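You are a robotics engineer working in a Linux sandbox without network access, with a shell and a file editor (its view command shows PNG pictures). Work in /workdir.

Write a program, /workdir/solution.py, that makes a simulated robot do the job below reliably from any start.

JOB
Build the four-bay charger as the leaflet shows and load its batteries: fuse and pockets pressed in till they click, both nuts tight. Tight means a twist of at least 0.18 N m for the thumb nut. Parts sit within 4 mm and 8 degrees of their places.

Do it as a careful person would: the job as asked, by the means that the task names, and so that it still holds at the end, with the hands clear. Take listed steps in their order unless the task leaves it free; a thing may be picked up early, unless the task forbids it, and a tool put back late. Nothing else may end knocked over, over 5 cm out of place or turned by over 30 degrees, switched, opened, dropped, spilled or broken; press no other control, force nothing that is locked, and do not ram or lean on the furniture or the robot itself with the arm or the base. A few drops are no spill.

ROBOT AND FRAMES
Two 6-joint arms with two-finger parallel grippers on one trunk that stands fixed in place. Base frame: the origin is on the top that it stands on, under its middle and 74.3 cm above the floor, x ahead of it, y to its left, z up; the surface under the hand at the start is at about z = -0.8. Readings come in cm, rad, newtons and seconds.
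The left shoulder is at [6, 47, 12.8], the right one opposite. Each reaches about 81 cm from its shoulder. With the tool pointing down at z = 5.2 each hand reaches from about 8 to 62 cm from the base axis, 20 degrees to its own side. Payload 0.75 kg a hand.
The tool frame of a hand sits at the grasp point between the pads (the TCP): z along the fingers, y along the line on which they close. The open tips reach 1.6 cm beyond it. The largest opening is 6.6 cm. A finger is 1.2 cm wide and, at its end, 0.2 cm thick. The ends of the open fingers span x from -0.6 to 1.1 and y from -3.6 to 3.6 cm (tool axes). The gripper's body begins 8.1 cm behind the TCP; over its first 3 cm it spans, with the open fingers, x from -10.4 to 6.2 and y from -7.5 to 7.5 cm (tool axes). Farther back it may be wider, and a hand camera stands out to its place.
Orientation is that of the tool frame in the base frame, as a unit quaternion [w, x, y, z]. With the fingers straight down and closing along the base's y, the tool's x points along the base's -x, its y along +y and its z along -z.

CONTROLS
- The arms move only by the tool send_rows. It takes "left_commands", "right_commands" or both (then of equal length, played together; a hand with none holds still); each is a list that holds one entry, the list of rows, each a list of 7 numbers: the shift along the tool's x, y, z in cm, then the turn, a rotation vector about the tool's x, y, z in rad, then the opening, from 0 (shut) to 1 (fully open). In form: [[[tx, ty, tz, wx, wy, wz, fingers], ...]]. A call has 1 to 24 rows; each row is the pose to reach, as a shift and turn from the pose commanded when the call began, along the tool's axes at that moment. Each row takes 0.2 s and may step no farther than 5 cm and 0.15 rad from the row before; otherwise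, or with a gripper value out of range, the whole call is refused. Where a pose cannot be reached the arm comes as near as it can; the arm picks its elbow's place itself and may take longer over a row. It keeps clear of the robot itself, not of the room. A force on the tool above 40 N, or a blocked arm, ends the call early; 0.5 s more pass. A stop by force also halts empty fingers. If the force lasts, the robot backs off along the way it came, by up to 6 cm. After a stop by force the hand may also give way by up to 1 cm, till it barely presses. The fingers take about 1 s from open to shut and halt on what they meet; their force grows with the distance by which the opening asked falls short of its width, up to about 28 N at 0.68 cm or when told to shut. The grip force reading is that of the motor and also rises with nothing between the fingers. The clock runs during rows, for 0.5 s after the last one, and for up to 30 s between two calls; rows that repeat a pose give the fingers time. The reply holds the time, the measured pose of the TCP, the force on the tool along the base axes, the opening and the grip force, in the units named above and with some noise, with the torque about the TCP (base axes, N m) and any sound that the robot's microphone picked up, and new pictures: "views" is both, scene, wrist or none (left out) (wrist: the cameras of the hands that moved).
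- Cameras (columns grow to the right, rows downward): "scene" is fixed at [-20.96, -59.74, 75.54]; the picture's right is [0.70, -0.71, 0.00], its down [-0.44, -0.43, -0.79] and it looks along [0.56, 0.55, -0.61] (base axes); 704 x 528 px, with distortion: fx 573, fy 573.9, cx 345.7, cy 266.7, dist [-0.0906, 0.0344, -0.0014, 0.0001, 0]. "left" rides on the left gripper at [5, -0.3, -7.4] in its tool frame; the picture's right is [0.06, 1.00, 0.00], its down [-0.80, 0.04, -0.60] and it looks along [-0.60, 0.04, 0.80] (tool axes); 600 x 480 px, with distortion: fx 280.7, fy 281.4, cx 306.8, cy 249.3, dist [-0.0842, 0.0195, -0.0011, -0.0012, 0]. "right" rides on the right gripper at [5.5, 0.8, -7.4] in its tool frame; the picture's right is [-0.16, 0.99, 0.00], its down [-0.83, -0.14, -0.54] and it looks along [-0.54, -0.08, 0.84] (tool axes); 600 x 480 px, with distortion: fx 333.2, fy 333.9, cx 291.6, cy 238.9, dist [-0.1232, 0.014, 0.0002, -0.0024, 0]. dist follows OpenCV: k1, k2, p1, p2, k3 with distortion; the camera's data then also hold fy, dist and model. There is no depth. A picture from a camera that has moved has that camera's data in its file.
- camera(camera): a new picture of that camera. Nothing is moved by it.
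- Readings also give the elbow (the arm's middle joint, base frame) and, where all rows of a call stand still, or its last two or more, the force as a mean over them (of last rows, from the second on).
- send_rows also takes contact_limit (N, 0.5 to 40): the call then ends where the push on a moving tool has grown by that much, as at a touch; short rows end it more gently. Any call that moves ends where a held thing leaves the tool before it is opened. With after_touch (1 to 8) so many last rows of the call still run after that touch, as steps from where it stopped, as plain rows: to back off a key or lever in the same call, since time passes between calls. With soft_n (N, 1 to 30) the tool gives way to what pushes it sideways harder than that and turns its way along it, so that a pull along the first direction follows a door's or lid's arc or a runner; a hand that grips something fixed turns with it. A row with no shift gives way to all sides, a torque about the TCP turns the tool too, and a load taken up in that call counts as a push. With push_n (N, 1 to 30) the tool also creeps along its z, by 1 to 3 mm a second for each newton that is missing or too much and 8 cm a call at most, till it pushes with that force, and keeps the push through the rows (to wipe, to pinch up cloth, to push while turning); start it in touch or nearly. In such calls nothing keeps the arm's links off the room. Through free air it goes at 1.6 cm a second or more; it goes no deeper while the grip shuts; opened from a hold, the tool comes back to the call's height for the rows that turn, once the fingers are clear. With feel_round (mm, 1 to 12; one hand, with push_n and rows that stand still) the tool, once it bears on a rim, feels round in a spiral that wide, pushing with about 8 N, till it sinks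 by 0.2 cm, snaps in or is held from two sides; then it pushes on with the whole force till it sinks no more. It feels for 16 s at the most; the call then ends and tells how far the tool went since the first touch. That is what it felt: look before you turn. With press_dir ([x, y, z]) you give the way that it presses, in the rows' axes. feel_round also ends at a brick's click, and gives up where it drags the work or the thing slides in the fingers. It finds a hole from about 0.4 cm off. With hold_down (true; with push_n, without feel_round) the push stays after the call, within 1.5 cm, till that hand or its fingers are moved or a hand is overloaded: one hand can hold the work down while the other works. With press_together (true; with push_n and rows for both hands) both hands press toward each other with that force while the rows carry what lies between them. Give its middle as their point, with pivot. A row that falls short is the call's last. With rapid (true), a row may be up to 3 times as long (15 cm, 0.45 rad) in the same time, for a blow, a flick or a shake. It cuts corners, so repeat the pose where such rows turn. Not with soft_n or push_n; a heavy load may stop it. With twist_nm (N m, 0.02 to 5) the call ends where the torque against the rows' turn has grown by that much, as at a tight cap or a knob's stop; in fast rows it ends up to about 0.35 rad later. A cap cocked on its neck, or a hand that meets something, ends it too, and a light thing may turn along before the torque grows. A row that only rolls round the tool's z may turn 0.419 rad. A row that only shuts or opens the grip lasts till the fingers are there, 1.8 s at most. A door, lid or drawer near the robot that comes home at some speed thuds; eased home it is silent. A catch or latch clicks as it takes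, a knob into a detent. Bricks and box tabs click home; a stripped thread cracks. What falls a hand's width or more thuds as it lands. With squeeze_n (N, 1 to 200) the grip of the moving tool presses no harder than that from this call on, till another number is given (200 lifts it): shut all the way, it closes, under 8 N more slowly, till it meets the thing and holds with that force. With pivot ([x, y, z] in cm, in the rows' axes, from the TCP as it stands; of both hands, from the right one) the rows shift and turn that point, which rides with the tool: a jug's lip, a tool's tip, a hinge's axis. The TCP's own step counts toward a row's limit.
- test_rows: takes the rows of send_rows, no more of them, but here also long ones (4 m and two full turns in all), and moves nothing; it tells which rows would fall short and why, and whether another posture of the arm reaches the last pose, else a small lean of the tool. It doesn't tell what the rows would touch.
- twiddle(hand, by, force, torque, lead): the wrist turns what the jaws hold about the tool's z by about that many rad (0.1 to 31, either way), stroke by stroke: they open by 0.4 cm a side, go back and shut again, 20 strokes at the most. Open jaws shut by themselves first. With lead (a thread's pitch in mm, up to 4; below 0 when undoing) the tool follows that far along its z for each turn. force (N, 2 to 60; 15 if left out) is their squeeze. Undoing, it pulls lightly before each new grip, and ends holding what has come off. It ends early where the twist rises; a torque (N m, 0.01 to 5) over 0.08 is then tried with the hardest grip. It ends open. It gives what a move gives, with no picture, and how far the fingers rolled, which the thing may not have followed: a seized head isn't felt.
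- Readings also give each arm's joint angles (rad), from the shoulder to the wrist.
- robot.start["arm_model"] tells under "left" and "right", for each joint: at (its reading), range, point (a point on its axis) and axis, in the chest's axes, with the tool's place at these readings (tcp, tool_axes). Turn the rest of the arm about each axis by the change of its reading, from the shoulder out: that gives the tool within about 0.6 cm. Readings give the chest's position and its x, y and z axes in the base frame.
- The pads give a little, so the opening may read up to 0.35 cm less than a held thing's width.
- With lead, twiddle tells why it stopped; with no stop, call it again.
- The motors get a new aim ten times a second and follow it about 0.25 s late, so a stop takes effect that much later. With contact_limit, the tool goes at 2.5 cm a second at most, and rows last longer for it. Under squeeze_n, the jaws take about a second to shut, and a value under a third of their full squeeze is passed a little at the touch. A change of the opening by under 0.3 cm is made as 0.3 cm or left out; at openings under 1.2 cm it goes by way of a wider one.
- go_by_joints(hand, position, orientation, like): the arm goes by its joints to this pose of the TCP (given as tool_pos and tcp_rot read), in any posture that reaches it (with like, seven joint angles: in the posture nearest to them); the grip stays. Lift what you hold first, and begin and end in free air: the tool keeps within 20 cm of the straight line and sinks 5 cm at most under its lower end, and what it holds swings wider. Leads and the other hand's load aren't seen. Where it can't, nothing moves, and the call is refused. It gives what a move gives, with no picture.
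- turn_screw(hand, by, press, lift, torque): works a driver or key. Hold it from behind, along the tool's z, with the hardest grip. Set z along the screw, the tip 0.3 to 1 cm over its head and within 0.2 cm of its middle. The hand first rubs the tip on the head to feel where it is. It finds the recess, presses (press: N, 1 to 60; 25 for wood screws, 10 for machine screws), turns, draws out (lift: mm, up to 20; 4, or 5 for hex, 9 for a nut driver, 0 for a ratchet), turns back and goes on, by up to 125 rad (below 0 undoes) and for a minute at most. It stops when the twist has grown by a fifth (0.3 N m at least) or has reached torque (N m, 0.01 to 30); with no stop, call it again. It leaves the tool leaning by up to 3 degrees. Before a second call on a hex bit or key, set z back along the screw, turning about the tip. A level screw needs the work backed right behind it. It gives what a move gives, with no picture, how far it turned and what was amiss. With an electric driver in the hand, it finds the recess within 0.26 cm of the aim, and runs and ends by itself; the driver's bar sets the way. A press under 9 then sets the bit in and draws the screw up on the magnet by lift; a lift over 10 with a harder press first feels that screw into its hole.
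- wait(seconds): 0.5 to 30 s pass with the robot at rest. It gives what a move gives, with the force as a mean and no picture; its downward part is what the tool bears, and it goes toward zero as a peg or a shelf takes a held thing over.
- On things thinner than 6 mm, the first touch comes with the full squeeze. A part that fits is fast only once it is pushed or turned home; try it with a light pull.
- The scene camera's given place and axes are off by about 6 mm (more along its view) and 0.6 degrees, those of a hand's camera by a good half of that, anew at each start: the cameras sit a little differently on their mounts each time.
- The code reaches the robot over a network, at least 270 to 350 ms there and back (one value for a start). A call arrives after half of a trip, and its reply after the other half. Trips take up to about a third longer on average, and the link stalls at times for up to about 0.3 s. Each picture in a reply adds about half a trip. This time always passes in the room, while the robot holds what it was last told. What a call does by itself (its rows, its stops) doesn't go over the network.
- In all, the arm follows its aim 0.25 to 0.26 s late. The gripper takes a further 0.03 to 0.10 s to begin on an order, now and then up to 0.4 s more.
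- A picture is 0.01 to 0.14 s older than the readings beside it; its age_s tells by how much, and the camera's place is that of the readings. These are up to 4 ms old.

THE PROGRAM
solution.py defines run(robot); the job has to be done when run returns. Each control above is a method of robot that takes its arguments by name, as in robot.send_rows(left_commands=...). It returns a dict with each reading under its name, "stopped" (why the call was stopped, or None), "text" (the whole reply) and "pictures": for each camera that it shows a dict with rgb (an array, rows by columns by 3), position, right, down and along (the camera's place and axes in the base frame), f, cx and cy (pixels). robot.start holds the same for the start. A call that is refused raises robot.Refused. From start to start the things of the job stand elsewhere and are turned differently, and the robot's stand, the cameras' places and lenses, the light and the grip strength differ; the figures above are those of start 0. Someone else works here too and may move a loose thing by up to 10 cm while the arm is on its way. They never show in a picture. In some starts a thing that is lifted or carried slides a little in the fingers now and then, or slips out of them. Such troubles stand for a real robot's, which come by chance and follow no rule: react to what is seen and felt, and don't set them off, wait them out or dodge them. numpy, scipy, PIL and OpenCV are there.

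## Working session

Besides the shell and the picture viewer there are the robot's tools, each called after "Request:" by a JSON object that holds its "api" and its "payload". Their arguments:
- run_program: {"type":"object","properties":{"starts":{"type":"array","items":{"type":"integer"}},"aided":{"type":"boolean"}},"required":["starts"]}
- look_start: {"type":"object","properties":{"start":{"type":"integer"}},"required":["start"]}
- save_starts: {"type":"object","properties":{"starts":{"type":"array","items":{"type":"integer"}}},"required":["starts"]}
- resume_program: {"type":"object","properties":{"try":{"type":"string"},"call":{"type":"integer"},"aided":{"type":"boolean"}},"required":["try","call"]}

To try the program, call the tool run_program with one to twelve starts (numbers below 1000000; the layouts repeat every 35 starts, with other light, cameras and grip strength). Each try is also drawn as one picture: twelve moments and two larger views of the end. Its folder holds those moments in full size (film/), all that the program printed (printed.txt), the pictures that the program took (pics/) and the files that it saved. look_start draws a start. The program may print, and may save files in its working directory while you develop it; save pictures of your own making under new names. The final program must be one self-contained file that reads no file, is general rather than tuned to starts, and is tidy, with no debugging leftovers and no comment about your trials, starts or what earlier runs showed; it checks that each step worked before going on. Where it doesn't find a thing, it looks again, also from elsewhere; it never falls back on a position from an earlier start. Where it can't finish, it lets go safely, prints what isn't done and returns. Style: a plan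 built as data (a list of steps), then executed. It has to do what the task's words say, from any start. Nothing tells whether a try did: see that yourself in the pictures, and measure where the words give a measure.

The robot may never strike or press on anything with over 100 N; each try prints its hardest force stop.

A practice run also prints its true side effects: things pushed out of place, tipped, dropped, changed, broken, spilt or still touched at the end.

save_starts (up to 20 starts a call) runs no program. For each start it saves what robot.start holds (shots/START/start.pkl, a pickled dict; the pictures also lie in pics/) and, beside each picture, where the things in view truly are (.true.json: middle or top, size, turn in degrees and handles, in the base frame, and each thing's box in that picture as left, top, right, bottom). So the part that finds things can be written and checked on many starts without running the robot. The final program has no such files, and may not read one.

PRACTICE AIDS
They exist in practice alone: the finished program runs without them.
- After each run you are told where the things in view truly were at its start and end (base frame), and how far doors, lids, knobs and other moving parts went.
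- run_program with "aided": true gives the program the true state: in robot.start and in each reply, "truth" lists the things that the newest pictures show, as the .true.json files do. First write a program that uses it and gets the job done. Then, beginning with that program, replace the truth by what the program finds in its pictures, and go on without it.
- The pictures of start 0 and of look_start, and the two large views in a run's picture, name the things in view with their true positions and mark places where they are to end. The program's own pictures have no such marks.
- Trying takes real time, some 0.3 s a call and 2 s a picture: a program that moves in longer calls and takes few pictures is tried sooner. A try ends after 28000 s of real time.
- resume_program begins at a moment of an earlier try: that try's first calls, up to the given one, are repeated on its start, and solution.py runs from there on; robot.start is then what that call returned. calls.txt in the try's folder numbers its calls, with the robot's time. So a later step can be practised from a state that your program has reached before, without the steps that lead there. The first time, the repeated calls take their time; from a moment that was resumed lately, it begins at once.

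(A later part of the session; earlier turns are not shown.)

```bash
cd /workdir/tools; cat tr.py rp.py; cat lg.sh ev.sh; cat ../src/h_views.py
```

```text
"""dev only: logging hooks and a driver with checkpoints"""
from x import *
import dev,traceback
IMS=[];ROB=[None];LOG=open('log.txt','w')
def log(*a):print('%4d'%ROB[0].n,*a,file=LOG,flush=True)
SAID=['']
def say(*a):
    log('!!',*a)
    if isinstance(sys.exc_info()[1],FAULTS[1:]):traceback.print_exc(-3,LOG)
    if a!=SAID[0]:print(ROB[0].n,*a)
    SAID[0]=a
dev.print=say;Fitting.TRIES=18
def hook(cls,name,after=None,before=None):
    g=getattr(cls,name)
    def w(s,*a,**k):
        b=before(s,*a,**k) if before else None
        r=g(s,*a,**k)
        if after:after(s,r,b,*a,**k)
        return r
    setattr(cls,name,w)
LAST=[None];_fit=dev.fit
def fit2(*a,**k):LAST[:]=[_fit(*a,**k),a];return LAST[0]
MODELS={id(v.model):k for k,v in vars(dev).items() if isinstance(v,Kind)};MODELS.update({id(m):k for k,m in FINGERS.items()});SIG=open('sights.pkl','wb')
pb=lambda b:(MODELS[id(b.model)],b.pose,b.size)
dev.fit=fit2
NAMES={'chassis':'charger chassis','cover':'charger cover','card':'circuit card','fan':'cooling fan','nut':'thumb nut','pack':'training pack','pocket':'battery pocket'}
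def truth(t):
    T=[x for x in ROB[0].last.get('truth',[])+(TR[:-60:-1] if isinstance(t,_T) else []) if x['name']==NAMES.get(t.kind.name,t.kind.name)]
    if not T:return ''
    m=t.body.middle;x=min(T,key=lambda x:norm(m-x['centre']));return '' if norm(m-x['centre'])>6 else 'T%s t%d'%((10*(m-x['centre'])).round().astype(int),x.get('tilt',0))
def a_sight(s,r,b,view,t,*a):
    if not s.terrain:return
    F=LAST[0];log('   sight',view.arm.side[0],t.kind.name,'ok' if r else 'FAIL','%.2f n%d s%.1f'%(F.match,F.points,F.strain),f(between(b,t.frame.local.value)),truth(t))
    A=LAST[1];pickle.dump((ROB[0].n,view.k,pb(A[1]),A[2],[pb(x) for x in A[3]]),SIG);SIG.flush()
    cv2.imwrite('o_%04d_%s_%s.jpg'%(ROB[0].n,view.arm.side[0],t.kind.name[:4]),overlay(view.picture,[F.body],view.fingers,1,False))
TR=[];hook(Arm,'look',lambda s,r,b:(setattr(r,'k',ROB[0].k),TR.extend(ROB[0].last.get('truth',[]))))
hook(World,'sight',a_sight,lambda s,v,t,*a:t.frame.local.value)
hook(Arm,'read',lambda s,r,b,o:setattr(s,'force',np.array(o[s.side+'_ft_force'])))
def part(s):return '%s F%s w%.2f'%(f(between(s.target,s.thing.pose)),s.arm.force.round().astype(int),s.arm.width)
tl=lambda P:round(angle(P[:3,2],-Z)/DEG)
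hook(Fitting,'choose',lambda s,r,b:log('CARRY',s.step.kind.name,s.arm.side,'final' if s.move.final else 'via %s'%s.move.target[:2,3].round(),'from',s.thing.pose[:2,3].round(),'tilt',tl(s.thing.pose@s.move.grip),tl(s.target@s.move.grip),'w%.2f cost %.1f'%(s.move.width,s.move.cost)))
hook(Fitting,'grasp',lambda s,r,b:log('  grasp',f(between(s.thing.pose@s.move.grip,s.arm.tool.pose)),'w%.2f'%s.arm.width))
for n in('insert','lower','press','screw','check'):hook(Fitting,n,lambda s,r,b,n=n:log('  '+n,part(s)))
hook(Fitting,'release',None,lambda s,*a:log('  release',part(s)))
CUR=[None]
hook(Fitting,'choose',None,lambda s:CUR.__setitem__(0,s))
hook(World,'calibrate',lambda s,r,b,*a:s.terrain and log('  work seen in',len(r),truth(s.work)))
class _T:pass
def ft(x,s):t=_T();t.kind=x.kind;t.body=Body(x.kind.model,x.pose,s);return '%.2f %s %s %s'%(x.score,t.body.middle.round(),x.pose[2,:3].round(1),truth(t))
hook(World,'accept',lambda s,r,b,F,*a:s.terrain and log('  search',' | '.join(ft(x,s.belief.size) for x in sorted(F,key=lambda x:-x.score)[:2])))
def b_fallen(s,t,V,spots):save((s,t,V,spots.astype(np.float32),TR[-100:]),ROB[0],'hunt')
hook(World,'fallen',None,b_fallen)
hook(World,'study',lambda s,r,b,t,*a:log('  study',r,part(CUR[0]),truth(t)))
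def cur():return part(CUR[0]) if CUR[0] and CUR[0].arm and CUR[0].arm.held else ''
hook(Arm,'dip',lambda s,r,b,p,d,*a:log('   dip %.2f'%d,*a,cur()))
hook(Arm,'settle',lambda s,r,b,g,p,t:log('   settle',ROB[0].n-b,'%.3f'%s.astray(g,p)),lambda s,*a:ROB[0].n)
hook(Arm,'push',lambda s,r,b,*a,**k:log('   push',a,k,cur()))
def a_call(s,r,b,c,**k):
    e=extra(r) if c not in('camera','test_rows') else ''
    if e:log('   >>',c,e)
hook(Rig,'call',a_call)
def begin(robot,ck=None):
    R=ROB[0]=Rec(robot)
    if ck:
        L,k=restore(glob.glob('/workdir/runs/'+ck+'_*.pkl')[0],R)
    else:
        L,k=Lookout(World(Rig(R))),0;L.survey();save((L,0),R,'0');log('size %.3f missing'%L.rig.belief.size,[t.kind.name for t in L.world.things if not t.found])
    return R,L,k
DROP=[0];RNG=np.random.default_rng();_play=Arm.play
def play2(s,aims,**k):
    if DROP[0] and s.held and sys._getframe(1).f_code.co_name=='travel' and RNG.random()<.75:
        DROP[0]=0;_play(s,aims[:RNG.integers(1,len(aims))]);log('DROP',s.held.kind.name,s.held.body.middle.round());s.set_opening(min(s.width+.6,6.6));s.set_opening(0)
    return _play(s,aims,**k)
Arm.play=play2
def drive(robot,ck=None,until=99,drops=0):
    t0=time.process_time();R,L,k=begin(robot,ck)
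    for i in range(k,min(len(PLAN),until)):
        DROP[0]=RNG.random()<drops*(1 if 4<=i<=10 else .5) and i!=8
        log('STEP',i);CUR[0]=Fitting(L,PLAN[i])
        try:CUR[0].run()
        except Trouble as e:
            print('GAVE UP at step',i,e)
            if i==8 or any(a.held for a in L.rig.arms):break
        except Exception:traceback.print_exc(-3,sys.stdout);break
        save((L,i+1),R,str(i+1))
    else:print('DONE')
    tidy_up(L,CUR[0])
    print('cpu %.0f'%(time.process_time()-t0))
def tn():return [(t['name'][-5:],t['foot_top_z'][0],t['yaw']) for t in ROB[0].camera(camera=CUR[0].arm.side).get('truth',[]) if t['name'] in('thumb nut','charger chassis') and t['centre'][2]>3] if NUTLOG else ''
NUTLOG=0
hook(Fitting,'tighten',lambda s,r,b,*a:log('  tighten %.2f'%r,b,tn()),lambda s,*a:tn())
hook(Arm,'roll',lambda s,r,b,t,**k:k and log('   roll %.1f'%t,'tw %.2f'%s.twist,s.force.round(),s.width,f(between(CUR[0].seat@CUR[0].move.grip,s.tool.pose)),tn()))
"""offline replay from a checkpoint: L,k,R=start(run,step); stops with End at call `until`"""
from calls import *
class End(Exception):pass
class Play:
    class Refused(Exception):pass
    def __init__(s,run,until=1e9):s.L=list(numbered(run));s.n=0;s.until=until;s.i=None;s.start=rec.unpack(rec.load('/workdir/runs/%s/rec.pkl'%run)[0][2])
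    def __getattr__(s,c):
        def g(**a):
            if s.i is None:s.i=min([i+1 for i,e in enumerate(s.L) if e[0]==s.n] or [0])
            if s.n>=s.until or s.i>=len(s.L):raise End()
            n,m,_,o=s.L[s.i];s.i+=1;assert m==c,(n,m,c);s.n=n
            if isinstance(o,str):raise s.Refused(o)
            s.last=o;return rec.unpack(o)
        return g
def start(run,step,until=1e9):
    R=Play(run,until);L,k=restore(glob.glob('/workdir/runs/%s/ck_%d_*.pkl'%(run,step))[0],R);return L,k,R
def upto(run,step,until):
    L,k,R=start(run,step,until);F=Fitting(L,PLAN[k])
    try:F.run()
    except End:pass
    return F
def wrap(cls,name,fn):
    g=getattr(cls,name)
    def w(s,*a,**k):r=g(s,*a,**k);fn(s,r,*a,**k);return r
    setattr(cls,name,w)
def terrain_map(W,k=7):
    H=W.terrain.heights;im=cv2.applyColorMap(np.clip(H*9,0,255).astype(np.uint8),cv2.COLORMAP_JET);im[H==0]=255
    im=cv2.resize(im,None,fx=k,fy=k,interpolation=cv2.INTER_NEAREST)
    for t in W.things:
        if t.found:cv2.polylines(im,[cv2.convexHull((((t.body.points(t.kind.model.corners)[:,:2]-Terrain.CELLS[0,0]+.5)*k)[:,::-1]).astype(np.int32))],True,(0,0,0),1)
    return np.ascontiguousarray(im[::-1,::-1])
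def why(W,t):
    P=Planner(W,t);print(t.kind.name,t.pose[:3,3],'taking',np.isfinite(P.taking).sum(1),P.taking.min(1))
    tools=t.pose@P.grips.poses
    for k in np.argsort(tools[:,2,2])[:12:2]:
      for a in W.rig.arms:
        q=a.chain.solve(tools[k]);b=np.vstack([placed_balls(tools[k],a.hand_balls(P.grips.widths[k]+.9)),a.limb_balls(q)]);g=W.terrain.gaps(b);g2=Clutter([P.clutter.boxes]).gaps(b)
        if a.chain.room(q)>-.1:print('  ',a.side,'room %.2f terrain %.2f(%d) boxes %.2f(%d) floor %.2f'%(a.chain.room(q),g.min(),g.argmin(),g2.min(),g2.argmin(),(b[:,2]-b[:,3]-W.floor).min()))
Arm.aim_age=0
#!/bin/bash
# lg.sh RUN from [to]: compact log
awk -v a=${2:-0} -v b=${3:-99999} '$1>=a && $1<=b' /workdir/runs/$1/log.txt | sed -E 's/ +/ /g; s/\[ /[/g; s/ \]/]/g; s/([0-9])\.([] ])/\1\2/g' | grep -Ev '^ ?[0-9]+ (release|insert|lower|press) ' | cut -c1-${W:-170}
#!/bin/bash
# events only: ev.sh RUN from to
W=${W:-150} ./lg.sh $1 $2 $3 | grep -Ev ' (sight .* ok|settle|roll) '
# --------------------------------------------------------------------------
# Choosing where to look from
# --------------------------------------------------------------------------

def frames_along(directions, rolls):
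    """Rotation matrices whose z axes are the given directions."""
    across = unit(np.cross(Y + 1e-6, directions))
    return np.stack([across, np.cross(directions, across), directions], -1) @ spins(2, rolls)


class Window:
    """The part of a hand camera's picture that its fingers leave free."""

    CELL = 6

    def __init__(self, arm, blockers):
        self.lens = arm.lens
        columns, rows = np.meshgrid(*(np.arange(self.CELL / 2, side, self.CELL) for side in self.lens.extent))
        self.rays = self.lens.rays(np.stack([columns, rows], -1))
        free = cast(blockers, self.rays.reshape(-1, 3))[3].reshape(rows.shape) < 0
        self.room = ndimage.distance_transform_edt(np.pad(free, 1))[1:-1, 1:-1].astype(np.float32) * self.CELL

    def margins(self, points):
        """How many pixels inside the free part the points (in the camera's frame) appear."""
        pixels = self.lens.project(points)
        cells = np.clip(pixels // self.CELL, 0, np.array(self.room.shape[::-1]) - 1).astype(int)
        shown = self.lens.holds(pixels) & (points[..., 2] > 0.5 * norm(points))
        return self.room[cells[..., 1], cells[..., 0]] * shown


def viewpoints(arm, window, targets, distances, slant, clutter, count=1500):
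    """Random joint angles, clear of the clutter, at which the camera has one of the targets in view."""
    random = arm.rig.random
    rays = random.choice(window.rays[window.room > 0.5 * window.room.max()], count)
    tilt, bearing = slant * np.sqrt(random.random(count)), random.uniform(0, 2 * math.pi, count)
    away = np.stack([np.sin(tilt) * np.cos(bearing), np.sin(tilt) * np.sin(bearing), np.cos(tilt)], 1)
    cameras = np.tile(np.eye(4), (count, 1, 1))
    cameras[:, :3, :3] = (frames_along(-away, random.uniform(0, 2 * math.pi, count))
                          @ np.swapaxes(frames_along(rays, np.zeros(count)), 1, 2))
    cameras[:, :3, 3] = random.choice(targets, count) + away * random.uniform(*distances, (count, 1))
    angles = arm.chain.solve(cameras @ inverse(arm.camera.local.value))
    angles = angles[(arm.chain.room(angles) > 0.15) & (np.abs(angles[:, 3]) < 1.5)]
    return angles[arm.gaps(angles, clutter) > 2.5]


def in_cameras(arm, angles, points):
    """The camera's places at the joint angles, and the points in its frames there."""
    cameras = arm.chain.tool(angles) @ arm.camera.local.value
    return cameras[:, :3, 3], (points - cameras[:, None, :3, 3]) @ cameras[:, :3, :3]


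def shortest_round(start, stops):
    """The stops in an order that keeps the way short."""
    way = [start, *stops]
    for _ in range(3):
        for first, last in itertools.combinations(range(1, len(way)), 2):
            other = way[:first] + way[first:last + 1][::-1] + way[last + 1:]
            way = min(way, other, key=lambda order: stride(np.array(order[:-1]), np.array(order[1:])).sum())
    return way[1:]


def covering_views(arm, window, points, distances, clutter, count):
    """Joint angles from which the points are seen from near by and from several sides."""
    angles = viewpoints(arm, window, points, distances, 40 * DEG, clutter, 2500)
    eyes, seen = in_cameras(arm, angles, points)
    sides = unit(eyes[:, None] - points)
    worth = (window.margins(seen) > 20) * np.minimum(distances[0] * 1.2 / norm(seen), 1) ** 2 * sides[..., 2] ** 2
    novelty, covered, chosen = np.ones_like(worth), np.zeros(len(points)), []
    for _ in range(min(count, len(angles))):
        best = np.argmax((worth * novelty) @ 0.4 ** covered)
        covered += worth[best] * novelty[best]
        novelty = np.where(worth[best] > 0.3, np.minimum(novelty, norm(sides - sides[best]) / 0.5), novelty)
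        chosen.append(angles[best])
    return shortest_round(arm.joints.true, chosen)


def side_views(arm, window, points, across, clutter, screens, count):
    """Joint angles from which the points are seen past the screens at a low angle, best along `across`."""
    middle = points.mean(0)
    spans = norm(points - middle).max() + np.array([(10, 22), (22, 42)])
    angles = np.vstack([viewpoints(arm, window, [middle], span, 70 * DEG, clutter) for span in spans])
    eyes, seen = in_cameras(arm, angles, points)
    lines = points + np.linspace(0.03, 0.9, 18)[:, None, None, None] * (eyes[:, None] - points)
    shown = (screens.gaps(dots(lines)) > 0).all(0) & (window.margins(seen) > 15)
    sides, chosen = unit(eyes - middle), []
    worth = shown.mean(1) * (0.5 * norm(sides[:, :2]) + np.abs(sides @ across)) / norm(eyes - middle)
    for _ in range(min(count, np.count_nonzero(worth))):
        chosen.append(angles[worth.argmax()])
        worth = worth * np.minimum(norm(sides - sides[worth.argmax()]), 1)
    return shortest_round(arm.joints.true, chosen)
```

```bash
cd /workdir/tools; W=190 ./lg.sh 044_start44 250 345 | uniq -f1 | head -90
```

```text
 252 sight r chassis ok 0.63 n315 s1.0 [0.1 0 -0 0 0 0] T[-1 0 -7] t0
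 252 sight l chassis ok 0.74 n382 s1.0 [0 -0.1 0 0 0 0] T[-1 -1 -7] t0
 252 sight l power supply ok 0.75 n375 s0.5 [0.2 -0.3 0.4 -0.2 0 0.1] T[-1 0 2] t0
 252 sight r power supply ok 0.87 n476 s1.2 [-0.1 0.1 -0 0 0 -0.3] T[-1 0 2] t0
 252 check [-0.5 -0 0.3 -0.3 -0.1 -0.1] F[0 1 -4] w5.34
 252 STEP 5
 252 CARRY capacitor right final from [43 -26] tilt 1 0 w1.90 cost 3.2
 258 sight r capacitor ok 0.67 n232 s1.5 [1.4 1.8 0.5 0.2 -0.4 0.9] T[-2 0 0] t0
 259 settle 0 0.029
 262 grasp [0.5 0 -0.2 -0 0 0] w1.77
 264 sight r capacitor ok 0.66 n342 s0.7 [0.3 -0.2 0.9 0.1 -0.4 -0.2] T[-3 0 1] t0
 265 DROP capacitor [33 -9 6]
 268 !! The capacitor: it slipped in the fingers.
 285 search 0.78 [33 -6 0] [-1 0 -0] T[-1 1 -1] t90 | 0.73 [33 -6 0] [-0.9 0.5 -0] T[-1 1 0] t90
 285 CARRY capacitor right via [19 -25] from [33 -7] tilt 0 0 w3.32 cost 13.7
 289 sight r capacitor FAIL 0.41 n168 s1.5 [0 0 0 0 0 0] T[-1 1 -1] t90
 289 !! The capacitor: it is not where it was.
 306 sight r chassis ok 0.71 n471 s0.6 [0.2 -0.1 -0 -0 -0 -0.1] T[-1 -1 -7] t0
 306 sight r chassis ok 0.71 n378 s1.3 [-0.3 0.2 0 0 0 0.1] T[-1 0 -7] t0
 306 sight r chassis ok 0.73 n376 s1.6 [-0.2 -0.1 0 0 0 0] T[-2 0 -7] t0
 306 sight r chassis ok 0.68 n447 s1.8 [-0 -0.2 0 -0 -0 -0.1] T[-2 0 -7] t0
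 306 sight r chassis ok 0.76 n471 s0.7 [0.1 0 -0 -0 -0 -0] T[-2 -1 -7] t0
 306 sight r chassis ok 0.73 n460 s1.3 [-0.1 0.3 -0 0 0 0] T[-2 0 -7] t0
 306 sight r chassis ok 0.73 n362 s1.1 [-0 0.1 0 -0 -0 -0] T[-2 0 -7] t0
 306 work seen in 7 T[-2 0 -7] t0
 321 search 0.69 [33 -6 0] [-0.9 0.5 -0] T[-1 1 0] t90 | 0.66 [33 -6 0] [-0.9 -0.5 -0] T[-1 1 0] t90
 321 CARRY capacitor right via [31 -17] from [33 -8] tilt 15 15 w3.32 cost 14.0
 323 sight r capacitor ok 0.56 n184 s1.5 [0 1.7 -0 0.3 -0.6 0] T[-3 1 1] t90
 324 settle 0 0.079
 327 grasp [0.2 0 0.5 -0 0 0] w3.21
 329 sight r capacitor ok 0.59 n256 s1.2 [1.5 -0.3 0.4 -0.5 0.1 2.5] T[-4 2 -1] t90
 332 sight r capacitor ok 0.77 n261 s1.2 [0.3 0.2 -0 0.2 -0.3 5.2] T[-2 1 -1] t90
 335 dip 0.18 [0.9 -1.2 -0.4 0 -0.1 -0.1] F[-1 -2 5] w3.21
 338 CARRY capacitor right final from [31 -17] tilt 45 45 w1.90 cost 6.5
 342 sight r capacitor ok 0.89 n213 s1.9 [-0.4 3.6 -1.8 -0.2 0.4 0] T[-3 1 1] t90
 343 settle 0 0.011
```

```bash
cd /workdir/tools; W=190 ./lg.sh 044_start44 343 440 | uniq -f1 | grep -v 'sight . chassis ok' | head -70
```

```text
 343 settle 0 0.011
 346 grasp [0.7 0 0.1 0 0.2 -0] w1.74
 348 sight r capacitor ok 0.75 n277 s1.0 [0.5 0.2 -1.4 1.1 -2.2 -0.2] T[-4 2 2] t90
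 351 sight r capacitor ok 0.62 n330 s0.9 [0 -0 1.2 -0.9 1.5 0.1] T[-1 1 0] t2
 354 sight l capacitor ok 0.79 n131 s1.8 [0.8 0.7 1.5 1.3 -1.1 -0] T[-1 1 1] t2
 356 settle 1 0.032
 358 sight l capacitor ok 0.67 n134 s0.9 [-0.1 -0 -0.3 -0 0.3 0] T[-1 0 2] t1
 358 sight r capacitor ok 0.51 n333 s2.1 [-0.3 -0.4 0.2 -0.7 0.5 -0.1] T[-1 0 2] t1
 361 settle 3 0.047
 362 dip 0.93 [0.3 0.2 5.5 -0.2 -0.1 -0.1] F[0 -1 2] w1.74
 364 sight l capacitor ok 0.70 n102 s0.5 [0.1 0 -0.6 -0.1 0 -0] T[-1 1 2] t1
 364 sight r capacitor ok 0.54 n339 s0.5 [0.1 0 0 -0 -0.1 -0.1] T[-1 1 2] t1
 370 sight l capacitor ok 0.82 n133 s0.3 [-0 -0 -0.1 -0.5 0.1 0.4] T[0 1 1] t0
 370 sight r capacitor ok 0.66 n215 s0.9 [0.1 0.1 0.3 0.5 -0.4 0.1] T[0 1 1] t0
 370 check [0.3 -0.4 -0.2 0.1 -0.4 0.8] F[-10 -9 0] w3.96
 370 STEP 6
 370 CARRY fan right final from [35 -42] tilt 8 7 w3.80 cost 3.2
 377 sight r fan ok 0.73 n255 s1.1 [0.8 0.8 -0 -0.3 -0.4 -0.6] T[-2 1 2] t0
 378 settle 0 0.125
 380 dip 0.13 
 382 grasp [0.2 0 0.6 0 -0 0] w3.69
 384 sight r fan ok 0.83 n398 s0.4 [0.2 -0.3 -0.2 -0.2 -0.3 0] T[-3 1 1] t0
 388 sight r fan ok 0.73 n337 s0.6 [-0 -0.1 -0.2 -0.2 0.3 -0.1] T[0 1 1] t2
 390 sight l fan ok 0.78 n206 s1.2 [1.3 -0 1.3 0.1 -1.2 -0] T[0 0 2] t2
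 392 settle 1 0.030
 394 sight l fan ok 0.74 n166 s2.1 [-0.6 -0.1 0.2 -0.1 0.2 0] T[0 0 1] t2
 394 sight r fan ok 0.54 n400 s1.3 [-0.7 0.1 0.2 0.1 0.2 0.1] T[-1 1 2] t2
 399 settle 5 0.037
 400 dip 1.27 [-0.1 0.8 7.8 0.1 0 -0.1] F[0 1 5] w3.69
 401 dip 0.35 0.08 [0.6 -0.6 1.7 -0.7 -0.1 0] F[-1 -2 0] w3.69
 403 sight l fan ok 0.73 n118 s0.9 [1 0.1 -0 0.2 -1.9 -0.1] T[-1 0 1] t1
 403 sight r fan ok 0.76 n313 s1.2 [-0.9 0 -0.3 0 1.8 0.1] T[-1 0 1] t1
 409 sight l fan ok 0.84 n128 s1.0 [0.3 -0.1 -0.3 0.1 -0.4 -0.5] T[0 0 1] t0
 409 sight r fan ok 0.56 n198 s1.0 [-0.6 0.2 0.7 0.1 -0.6 0.5] T[0 0 2] t0
 409 check [0 0.6 0.4 0.2 -1.2 0] F[0 0 -4] w5.79
 409 STEP 7
 409 CARRY fuse right via [28 4] from [41 -42] tilt 1 0 w3.21 cost 28.5
 409 CARRY fuse right via [42 -30] from [41 -42] tilt 1 0 w3.21 cost 9.1
 414 sight r fuse ok 0.75 n297 s0.7 [0.1 -0.9 -0.1 -0.6 0 -0.2] T[-1 1 0] t90
 415 settle 0 0.095
 418 grasp [-0.2 -0 -0.2 0 0.2 -0] w3.12
 420 sight r fuse ok 0.71 n375 s0.8 [-0.5 -0.4 0.1 -0.1 0.9 -0.2] T[-1 1 1] t90
 422 sight r fuse ok 0.61 n376 s1.3 [0.4 0.2 0 0.6 -0.1 -0.3] T[-2 1 1] t91
 425 dip 0.22 [-0.8 0.3 1.8 0.2 -0.2 0.2] F[-1 0 9] w3.12
 428 CARRY fuse right final from [42 -30] tilt 45 45 w2.76 cost 6.4
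 431 sight r fuse ok 0.67 n268 s1.6 [0.4 -1 -0.9 -0.4 0.6 0] T[-2 1 0] t90
 432 settle 0 0.059
 434 dip 0.16 
 436 grasp [0.4 0 -0.6 -0 0.1 0] w2.64
 438 sight r fuse ok 0.77 n345 s0.3 [-0.1 0.2 0.2 0.1 0.1 -0.2] T[-2 1 0] t90
```

```bash
cd /workdir/tools; W=190 ./lg.sh 044_start44 485 600 | uniq -f1 | head -80
```

```text
 486 push (18,) {} [-0.1 2 4.1 0.2 -0 -0.1] F[1 -1 0] w0.75
 488 push (30,) {} [-0.2 7.6 -1 2 0.2 0.2] F[0 -1 -6] w0.75
 493 sight r chassis ok 0.55 n319 s0.7 [-0.1 -0 0 0 0 0] T[-1 0 -7] t0
 493 sight l chassis ok 0.72 n172 s1.0 [0.1 0.1 -0 -0 -0 -0] T[0 0 -7] t0
 493 sight l fuse ok 0.71 n78 s4.0 [0.1 -3.3 3.8 0.9 0.3 1.9] T[1 2 0] t6
 493 sight r fuse ok 0.66 n164 s2.3 [-0.2 -0.5 -0.3 -0.3 -0.1 -2] T[1 2 0] t6
 493 check [-0.2 3.6 2.4 2.5 0.3 0] F[0 0 -4] w2.04
 493 CARRY fuse right final from [24 -10] tilt 10 8 w0.80 cost 3.3
 496 sight r fuse ok 0.62 n163 s0.9 [-0.1 0 0 0.2 0.1 -0.1] T[1 2 0] t6
 497 settle 0 0.092
 500 grasp [0.7 0 0.7 0 0.2 -0] w0.75
 502 push (18,) {} [-0.4 4 1.7 3.2 0.5 0.1] F[1 -1 1] w0.75
 504 push (30,) {} [-0.4 8.8 -3.6 4.6 0.7 0.1] F[1 0 0] w0.75
 508 sight r chassis ok 0.56 n320 s0.9 [0 -0.1 0 -0 -0 -0] T[0 1 -7] t0
 508 sight r fuse ok 0.66 n159 s3.7 [-0.2 -2.8 2.4 0 0.9 -0.1] T[2 3 -4] t6
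 508 check [-0.5 6 -1.4 4.6 1.6 0] F[0 0 -4] w2.04
 508 CARRY fuse right final from [24 -10] tilt 12 8 w0.80 cost 3.5
 510 sight r fuse ok 0.61 n166 s2.6 [-0.1 -0.5 1.3 -0.1 0.1 0.3] T[1 3 -3] t6
 511 settle 0 0.089
 514 grasp [0.7 -0 0.1 -0 0.1 -0] w0.75
 516 sight r fuse FAIL 0.37 n251 s0.9 [0 0 0 0 0 0] T[0 3 -2] t6
 516 sight r fuse ok 0.40 n238 s1.3 [-0.5 2.7 2.5 11.4 1.5 -0.4] T[0 3 0] t6
 519 sight r chassis ok 0.47 n226 s6.3 [-0.5 -0.4 0 -0 -0 -0.1] T[2 2 -7] t0
 519 sight r fuse ok 0.45 n237 s1.4 [-0.4 0.4 0.8 2.2 0.8 -0] T[3 3 0] t21
 521 sight l chassis ok 0.59 n231 s4.9 [-0 -0.2 0 -0 -0 -0.1] T[2 2 -7] t0
 521 sight l fuse ok 0.83 n90 s5.0 [0 -6.9 2.9 -20.7 -0.3 -0.7] T[1 0 1] t21
 523 settle 1 0.055
 525 sight r chassis ok 0.43 n228 s4.9 [-0.2 -0.2 0 -0 -0 -0.1] T[1 2 -7] t0
 525 sight l chassis ok 0.69 n216 s5.5 [0.1 0 -0 -0 -0 -0.1] T[2 2 -7] t0
 525 sight l fuse ok 0.80 n99 s1.9 [0.1 -0.1 -0.3 -1.4 -0.2 -0.1] T[2 1 2] t2
 525 sight r fuse ok 0.50 n259 s2.4 [0.6 -0.3 -0.3 -0.7 -1.1 0.3] T[2 1 2] t2
 530 settle 5 0.058
 531 dip 1.00 [-1.6 -2.2 8 -0.4 0.1 -0.2] F[-1 -2 6] w0.75
 533 sight r chassis ok 0.54 n249 s1.6 [-0.7 -1.5 0 -0 -0 -1.1] T[0 1 -7] t0
 533 sight l chassis ok 0.71 n230 s1.6 [0.2 0.2 -0 0 0 0.1] T[0 1 -7] t0
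 533 sight l fuse ok 0.77 n48 s1.3 [0 -0.4 0.4 -0.8 -0.1 0] T[0 1 1] t1
 533 sight r fuse ok 0.45 n256 s1.4 [-0.1 -0.3 0 -1 0.4 0.2] T[0 1 1] t1
 535 push (18,) {} [-0.5 1 4.1 -1.9 0.3 1.2] F[1 0 0] w0.75
 537 push (30,) {} [-0.8 6.5 -2 0 0.4 1.2] F[0 -1 -3] w0.75
 542 sight r chassis ok 0.57 n306 s1.7 [-0.1 -0.2 0 -0 -0 -0.1] T[0 1 -7] t0
 542 sight l chassis ok 0.73 n235 s0.9 [-0 -0.1 0 0 0 0] T[0 1 -7] t0
 542 sight l fuse ok 0.70 n86 s4.2 [-0.6 -3.3 6.3 1.4 -1.5 1.3] T[0 3 2] t6
 542 sight r fuse ok 0.54 n174 s1.6 [0 -0.4 -1 0.4 2.1 -0.6] T[0 2 1] t6
 542 check [-1.1 3.1 3.4 1.8 1.1 2] F[1 1 -4] w1.74
 542 CARRY fuse right final from [23 -10] tilt 9 8 w0.80 cost 3.3
 545 sight r fuse ok 0.58 n156 s1.9 [-0 0.2 -0 0.9 0.1 0.6] T[0 2 1] t6
 546 settle 0 0.012
 549 grasp [0.5 0 -0 0 0.3 0] w0.75
 551 push (18,) {} [-1 4.2 2.7 3.4 1.2 2.2] F[-2 -2 1] w0.75
 553 push (30,) {} [-1.2 8.6 -2.8 4.6 1.5 1.9] F[0 0 0] w0.75
 557 sight r chassis ok 0.59 n305 s1.2 [-0.1 -0.1 0 -0 -0 -0] T[0 1 -7] t0
 557 sight r fuse ok 0.65 n159 s3.7 [-0.4 -2.6 2.3 0.5 1.3 0] T[1 3 -3] t6
 557 check [-1.3 6 -0.8 5.1 2.9 2] F[0 1 -4] w2.04
 557 CARRY fuse right final from [24 -10] tilt 13 8 w0.80 cost 3.5
 559 sight r fuse ok 0.59 n162 s2.4 [-0.1 -0.5 1.2 0.3 0.2 0.5] T[1 3 -2] t6
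 560 settle 0 0.024
 563 grasp [-0.8 0 0.1 0 0 0] w0.75
 565 sight r fuse FAIL 0.37 n239 s1.8 [0 0 0 0 0 0] T[0 3 -2] t7
 565 sight r fuse ok 0.40 n240 s1.6 [0.3 3.3 4.3 15.6 0.3 -0.6] T[-1 2 1] t7
 568 sight r chassis FAIL 0.11 n226 s1.5 [0 0 0 0 0 0] T[-1 14 -7] t0
 568 !! The fuse: the work is not where it was.
 570 sight r fuse FAIL 0.38 n239 s0.5 [0 0 0 0 0 0] T[-1 1 1] t26
 570 sight r fuse ok 0.39 n239 s0.3 [0 0.2 -0.3 0.1 -0 -0.3] T[0 2 1] t26
 588 sight l chassis ok 0.57 n328 s2.6 [8.1 -11.1 0 0 0 0.9] T[-1 0 -7] t0
 588 sight l chassis ok 0.73 n245 s1.8 [0.9 -0 -0 -0 -0 -0.1] T[0 0 -7] t0
 588 sight l chassis ok 0.71 n353 s1.3 [0.1 -0 -0 0 0 0.1] T[0 -1 -7] t0
 588 sight l chassis ok 0.78 n382 s2.3 [-0.1 0.2 -0 0 0 0] T[0 0 -7] t0
 588 sight l chassis ok 0.67 n396 s1.2 [0.1 -0.1 -0 -0 -0 -0] T[0 0 -7] t0
 588 sight l chassis ok 0.67 n359 s1.4 [-0.1 -0.1 0 -0 -0 -0] T[0 -1 -7] t0
 588 sight l chassis ok 0.73 n307 s1.8 [0 -0.1 0 0 0 0] T[0 -1 -7] t0
 588 work seen in 7 T[0 -1 -7] t0
 588 !! The fuse: no grip brings it to its seat.
 589 sight r fuse ok 0.54 n238 s0.5 [-0.1 0.2 -0.1 0 0.1 0.3] T[-2 2 1] t2
 589 !! The fuse: no grip brings it to its seat.
 590 sight r fuse ok 0.55 n238 s0.3 [-0 0.1 0.1 0.5 0.1 0.1] T[-2 2 1] t2
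 590 !! The fuse: no grip brings it to its seat.
 591 sight r fuse ok 0.54 n238 s0.1 [0 0 0 -0 -0 0.1] T[-2 2 1] t2
 591 !! The fuse: no grip brings it to its seat.
 592 sight r fuse ok 0.54 n239 s0.1 [-0 0 0 0.1 0.1 0] T[-2 2 1] t2
 592 !! The fuse: no grip brings it to its seat.
```

```bash
cd /workdir/tools; W=190 ./lg.sh 044_start44 440 486 | uniq -f1 | head -50; cat z.py | head -30; grep -n "FUSE" ../src/b_models.py; python3 z.py 044_start44 484 493 542 533
```

```text
 441 sight r fuse holder ok 0.55 n586 s1.1 [-0.2 -0.2 0.8 0.2 0.1 -0.6] 
 441 sight r fuse ok 0.66 n345 s1.8 [1.3 0.3 0.3 0.7 -1.4 -0.6] T[-1 0 1] t3
 443 sight l fuse holder ok 0.76 n182 s0.9 [-0.1 0.1 -0.4 0.1 0 -0] 
 443 sight l fuse ok 0.87 n67 s0.8 [1 -0 0.2 -0.1 -2.2 0.1] T[-1 0 2] t3
 444 settle 0 0.055
 446 sight r fuse holder ok 0.46 n347 s2.1 [0.4 -0.2 0.6 -0.1 0.3 0] 
 446 sight l fuse holder ok 0.77 n184 s1.0 [-0 0 -0.1 0 0 0] 
 446 sight l fuse ok 0.83 n74 s0.6 [-0.2 -0 0.1 -0.1 0.5 0.1] T[-1 0 2] t3
 446 sight r fuse ok 0.64 n364 s1.6 [-0.5 0.1 -0.3 0 1.9 -0.3] T[-2 0 1] t3
 447 settle 1 0.040
 448 dip 1.25 [-1 0.7 4.2 0.7 0.7 -0] F[0 1 2] w2.64
 450 sight r fuse holder ok 0.59 n322 s1.7 [0.2 0.3 -0.2 0.2 -0.3 0.1] 
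 450 sight l fuse holder ok 0.76 n168 s0.5 [0.1 -0 -0 0 -0 0.1] 
 450 sight l fuse ok 0.58 n49 s1.2 [-0.1 -0 -0.1 -0.1 1.3 0] T[-2 0 2] t2
 450 sight r fuse ok 0.64 n226 s2.4 [2 -0.1 0.1 -0.2 -5.6 0.3] T[-2 1 2] t2
 456 sight r fuse holder ok 0.71 n370 s2.0 [-0.2 -0 0.1 0.1 -0.2 0.2] 
 456 sight l fuse holder ok 0.78 n147 s1.1 [-0.1 0.1 -0.1 0 -0 -0] 
 456 sight l fuse ok 0.82 n50 s1.1 [-0.3 0 0.3 0.2 3.4 3.2] T[-2 2 3] t1
 456 sight r fuse ok 0.80 n215 s1.4 [-0.7 0 -0.3 0.4 2.4 -1.6] T[-2 2 3] t1
 456 check [-1.4 0.6 0.4 0.3 6.1 1.5] F[-3 -6 1] w4.74
 456 CARRY fuse right final from [30 -26] tilt 9 8 w0.80 cost 3.3
 461 sight r fuse ok 0.73 n199 s3.2 [0.8 0.1 -0.5 0.4 -4.4 -0.6] T[-2 1 2] t1
 462 settle 0 0.081
 465 grasp [0.4 -0 -0.4 -0 -0.1 0] w0.75
 467 sight r fuse ok 0.55 n244 s0.4 [0.1 0 -0.8 -0.1 -0.1 0] T[-2 0 2] t1
 471 sight r chassis ok 0.56 n356 s1.2 [-0 -0.1 0 -0 -0 -0] T[-1 0 -7] t0
 471 sight r fuse ok 0.48 n243 s0.9 [-0.1 -0.3 -0.3 -2 0.3 0.2] T[-1 1 1] t1
 473 sight l chassis ok 0.70 n172 s1.2 [0.1 0 -0 -0 -0 -0] T[-1 0 -7] t0
 473 sight l fuse ok 0.75 n94 s1.1 [0 -0.6 0.8 1.2 -0.1 0] T[-1 1 2] t1
 474 settle 0 0.048
 476 sight r chassis ok 0.52 n302 s1.2 [-0 -0 0 0 0 0] T[-1 0 -7] t0
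 476 sight l chassis ok 0.71 n180 s0.9 [0 0 -0 0 0 -0] T[-1 0 -7] t0
 476 sight l fuse ok 0.83 n86 s0.9 [0 0.3 -0 0.2 -0.1 0] T[0 0 2] t2
 476 sight r fuse ok 0.43 n245 s2.2 [-0.2 -0 0.1 -0.8 0.5 0.2] T[0 0 2] t2
 480 settle 4 0.035
 481 dip 0.98 [-0.1 -0.4 9.2 -0.1 0 -0] F[-2 -3 3] w0.75
 482 dip 0.35 0.08 [0.3 -0.5 7.3 -0.4 -0.1 0] F[-1 -3 5] w0.75
 484 sight r chassis ok 0.48 n265 s0.2 [-0.1 -0.2 0 0 0 0.1] T[-1 0 -7] t0
 484 sight l chassis ok 0.73 n174 s1.1 [0.2 0.2 -0 -0 -0 -0] T[0 0 -7] t0
 484 sight l fuse ok 0.90 n25 s0.6 [0 0.1 -0.4 0.8 -0 0] T[0 0 2] t1
 484 sight r fuse ok 0.43 n239 s1.6 [-0 -0 0.6 -0.6 0.1 0.1] T[0 0 2] t1
 486 push (18,) {} [-0.1 2 4.1 0.2 -0 -0.1] F[1 -1 0] w0.75
"""zoom: python z.py RUN call[:NAME] ..."""
from t_sight import *
ims=[];want=[a.split(':') for a in sys.argv[2:]]
for n,name,pic,g,C,o in sights('/workdir/runs/'+sys.argv[1]):
    if any(int(w[0])==n and (len(w)<2 or w[1]==name) for w in want):
        F=fit(pic,g,C,o,rivals=4);G=fit(pic,F.body,C,o,rivals=4);ims+=pair(pic,F.body,o,600)
        print(n,name,'%.2f s%.1f'%(F.match,F.strain),between(g.pose,F.body.pose)*[10,10,10,57,57,57],'col %.2f'%Surface(pic,F.body,o).match(),'| %.2f'%G.match,between(F.body.pose,G.body.pose)*[10,10,10,57,57,57])
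strip(ims,int(os.environ.get('H',450)))
7:FUSE_SEAT, SUPPLY_SEAT, FAN_SEAT, CAPACITOR_SEAT = (6.8, -3.5), (-2.8, 3.7), (4.0, 3.7), (6.9, 4.0)
19:    solids += frame(*FUSE_SEAT, 0.42, 2.26, 0.35, (PLATE, PLATE + 1.17), BLACK)
20:    solids.append(box(*FUSE_SEAT, 0.5, 2.3, (PLATE, PLATE + 0.02), BLACK, False))
30:    return ([(0, 0, 21, 15, 0, PLATE), (*FUSE_SEAT, 1.15, 3.0, 0, 2.1), (*SUPPLY_SEAT, 9.0, 4.6, 0, 1.7),
120:FUSE = Kind("fuse", fuse_solids(), [(0, 0, 0.4, 2.2, 0, 1.2), (0, 0, 0.9, 2.9, 1.2, 3.4)])
484 CHASSIS 0.48 s0.2 [-0.13 -0.27  0.08 -0.01  0.02  0.1 ] col 0.41 | 0.49 [-0.03 -0.03  0.11  0.08 -0.02  0.09]
484 CHASSIS 0.72 s1.1 [ 0.23  0.4   0.03 -0.04  0.1  -0.04] col 0.17 | 0.72 [ 0.06 -0.04 -0.04 -0.06  0.07  0.03]
484 FUSE 0.90 s0.6 [ 0.06  0.09 -0.47  0.78 -0.1   0.01] col 0.61 | 0.89 [ 0.06 -0.03  0.12  0.12 -0.09 -0.  ]
484 FUSE 0.43 s1.6 [ 0.03 -0.03  0.79 -0.68  0.29  0.06] col 0.53 | 0.43 [-0.03  0.03  0.03  0.11  0.08  0.  ]
493 CHASSIS 0.55 s1.0 [-0.38 -0.03 -0.17  0.07 -0.06 -0.  ] col 0.37 | 0.56 [-0.03 -0.03  0.04 -0.01  0.01  0.03]
493 CHASSIS 0.72 s1.0 [ 0.19  0.23  0.15 -0.04  0.06 -0.04] col 0.17 | 0.73 [-0.    0.05 -0.01 -0.02  0.09  0.03]
493 FUSE 0.71 s4.0 [ 0.08 -4.29  4.14 -0.67 -0.05  2.33] col 0.76 | 0.87 [-0.06 -1.41  0.7  -3.09 -1.23  1.17]
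493 FUSE 0.66 s2.3 [-0.21 -0.69 -0.24  0.12 -0.28 -2.13] col 0.87 | 0.70 [ 0.01  0.38  0.02  1.36 -0.03 -0.07]
533 CHASSIS 0.55 s1.7 [-0.72 -1.54  0.18  0.01  0.11 -1.2 ] col 0.34 | 0.53 [-0.08  0.03 -0.05  0.04 -0.03  0.03]
533 CHASSIS 0.71 s1.6 [ 0.57  0.62  0.18 -0.01 -0.02  0.22] col 0.21 | 0.71 [-0.03  0.06  0.09  0.02 -0.02  0.04]
533 FUSE 0.77 s1.3 [ 0.14 -0.45  0.42 -0.99 -0.16  0.1 ] col 0.57 | 0.79 [ 0.08 -0.07  0.25 -0.36 -0.14  0.09]
533 FUSE 0.45 s1.4 [-0.12 -0.22  0.   -1.04  0.72  0.27] col 0.56 | 0.45 [-0.06 -0.01 -0.   -0.04  0.16  0.06]
542 CHASSIS 0.57 s1.7 [-0.18 -0.44 -0.22  0.03 -0.03 -0.2 ] col 0.39 | 0.57 [ 0.02  0.02 -0.    0.03 -0.03 -0.04]
542 CHASSIS 0.73 s0.9 [-0.   -0.23  0.29 -0.04 -0.06  0.05] col 0.20 | 0.73 [-0.    0.02  0.03 -0.06 -0.04  0.  ]
542 FUSE 0.71 s4.3 [-0.83 -4.05  6.46 -0.04 -1.93  2.48] col 0.77 | 0.84 [ 0.07 -1.61  0.58 -3.11 -0.28  0.08]
542 FUSE 0.55 s1.6 [-0.2  -0.39 -1.21  0.5   2.34 -0.55] col 0.91 | 0.55 [ 0.28  0.05 -0.02  0.12 -0.48 -0.05]
```

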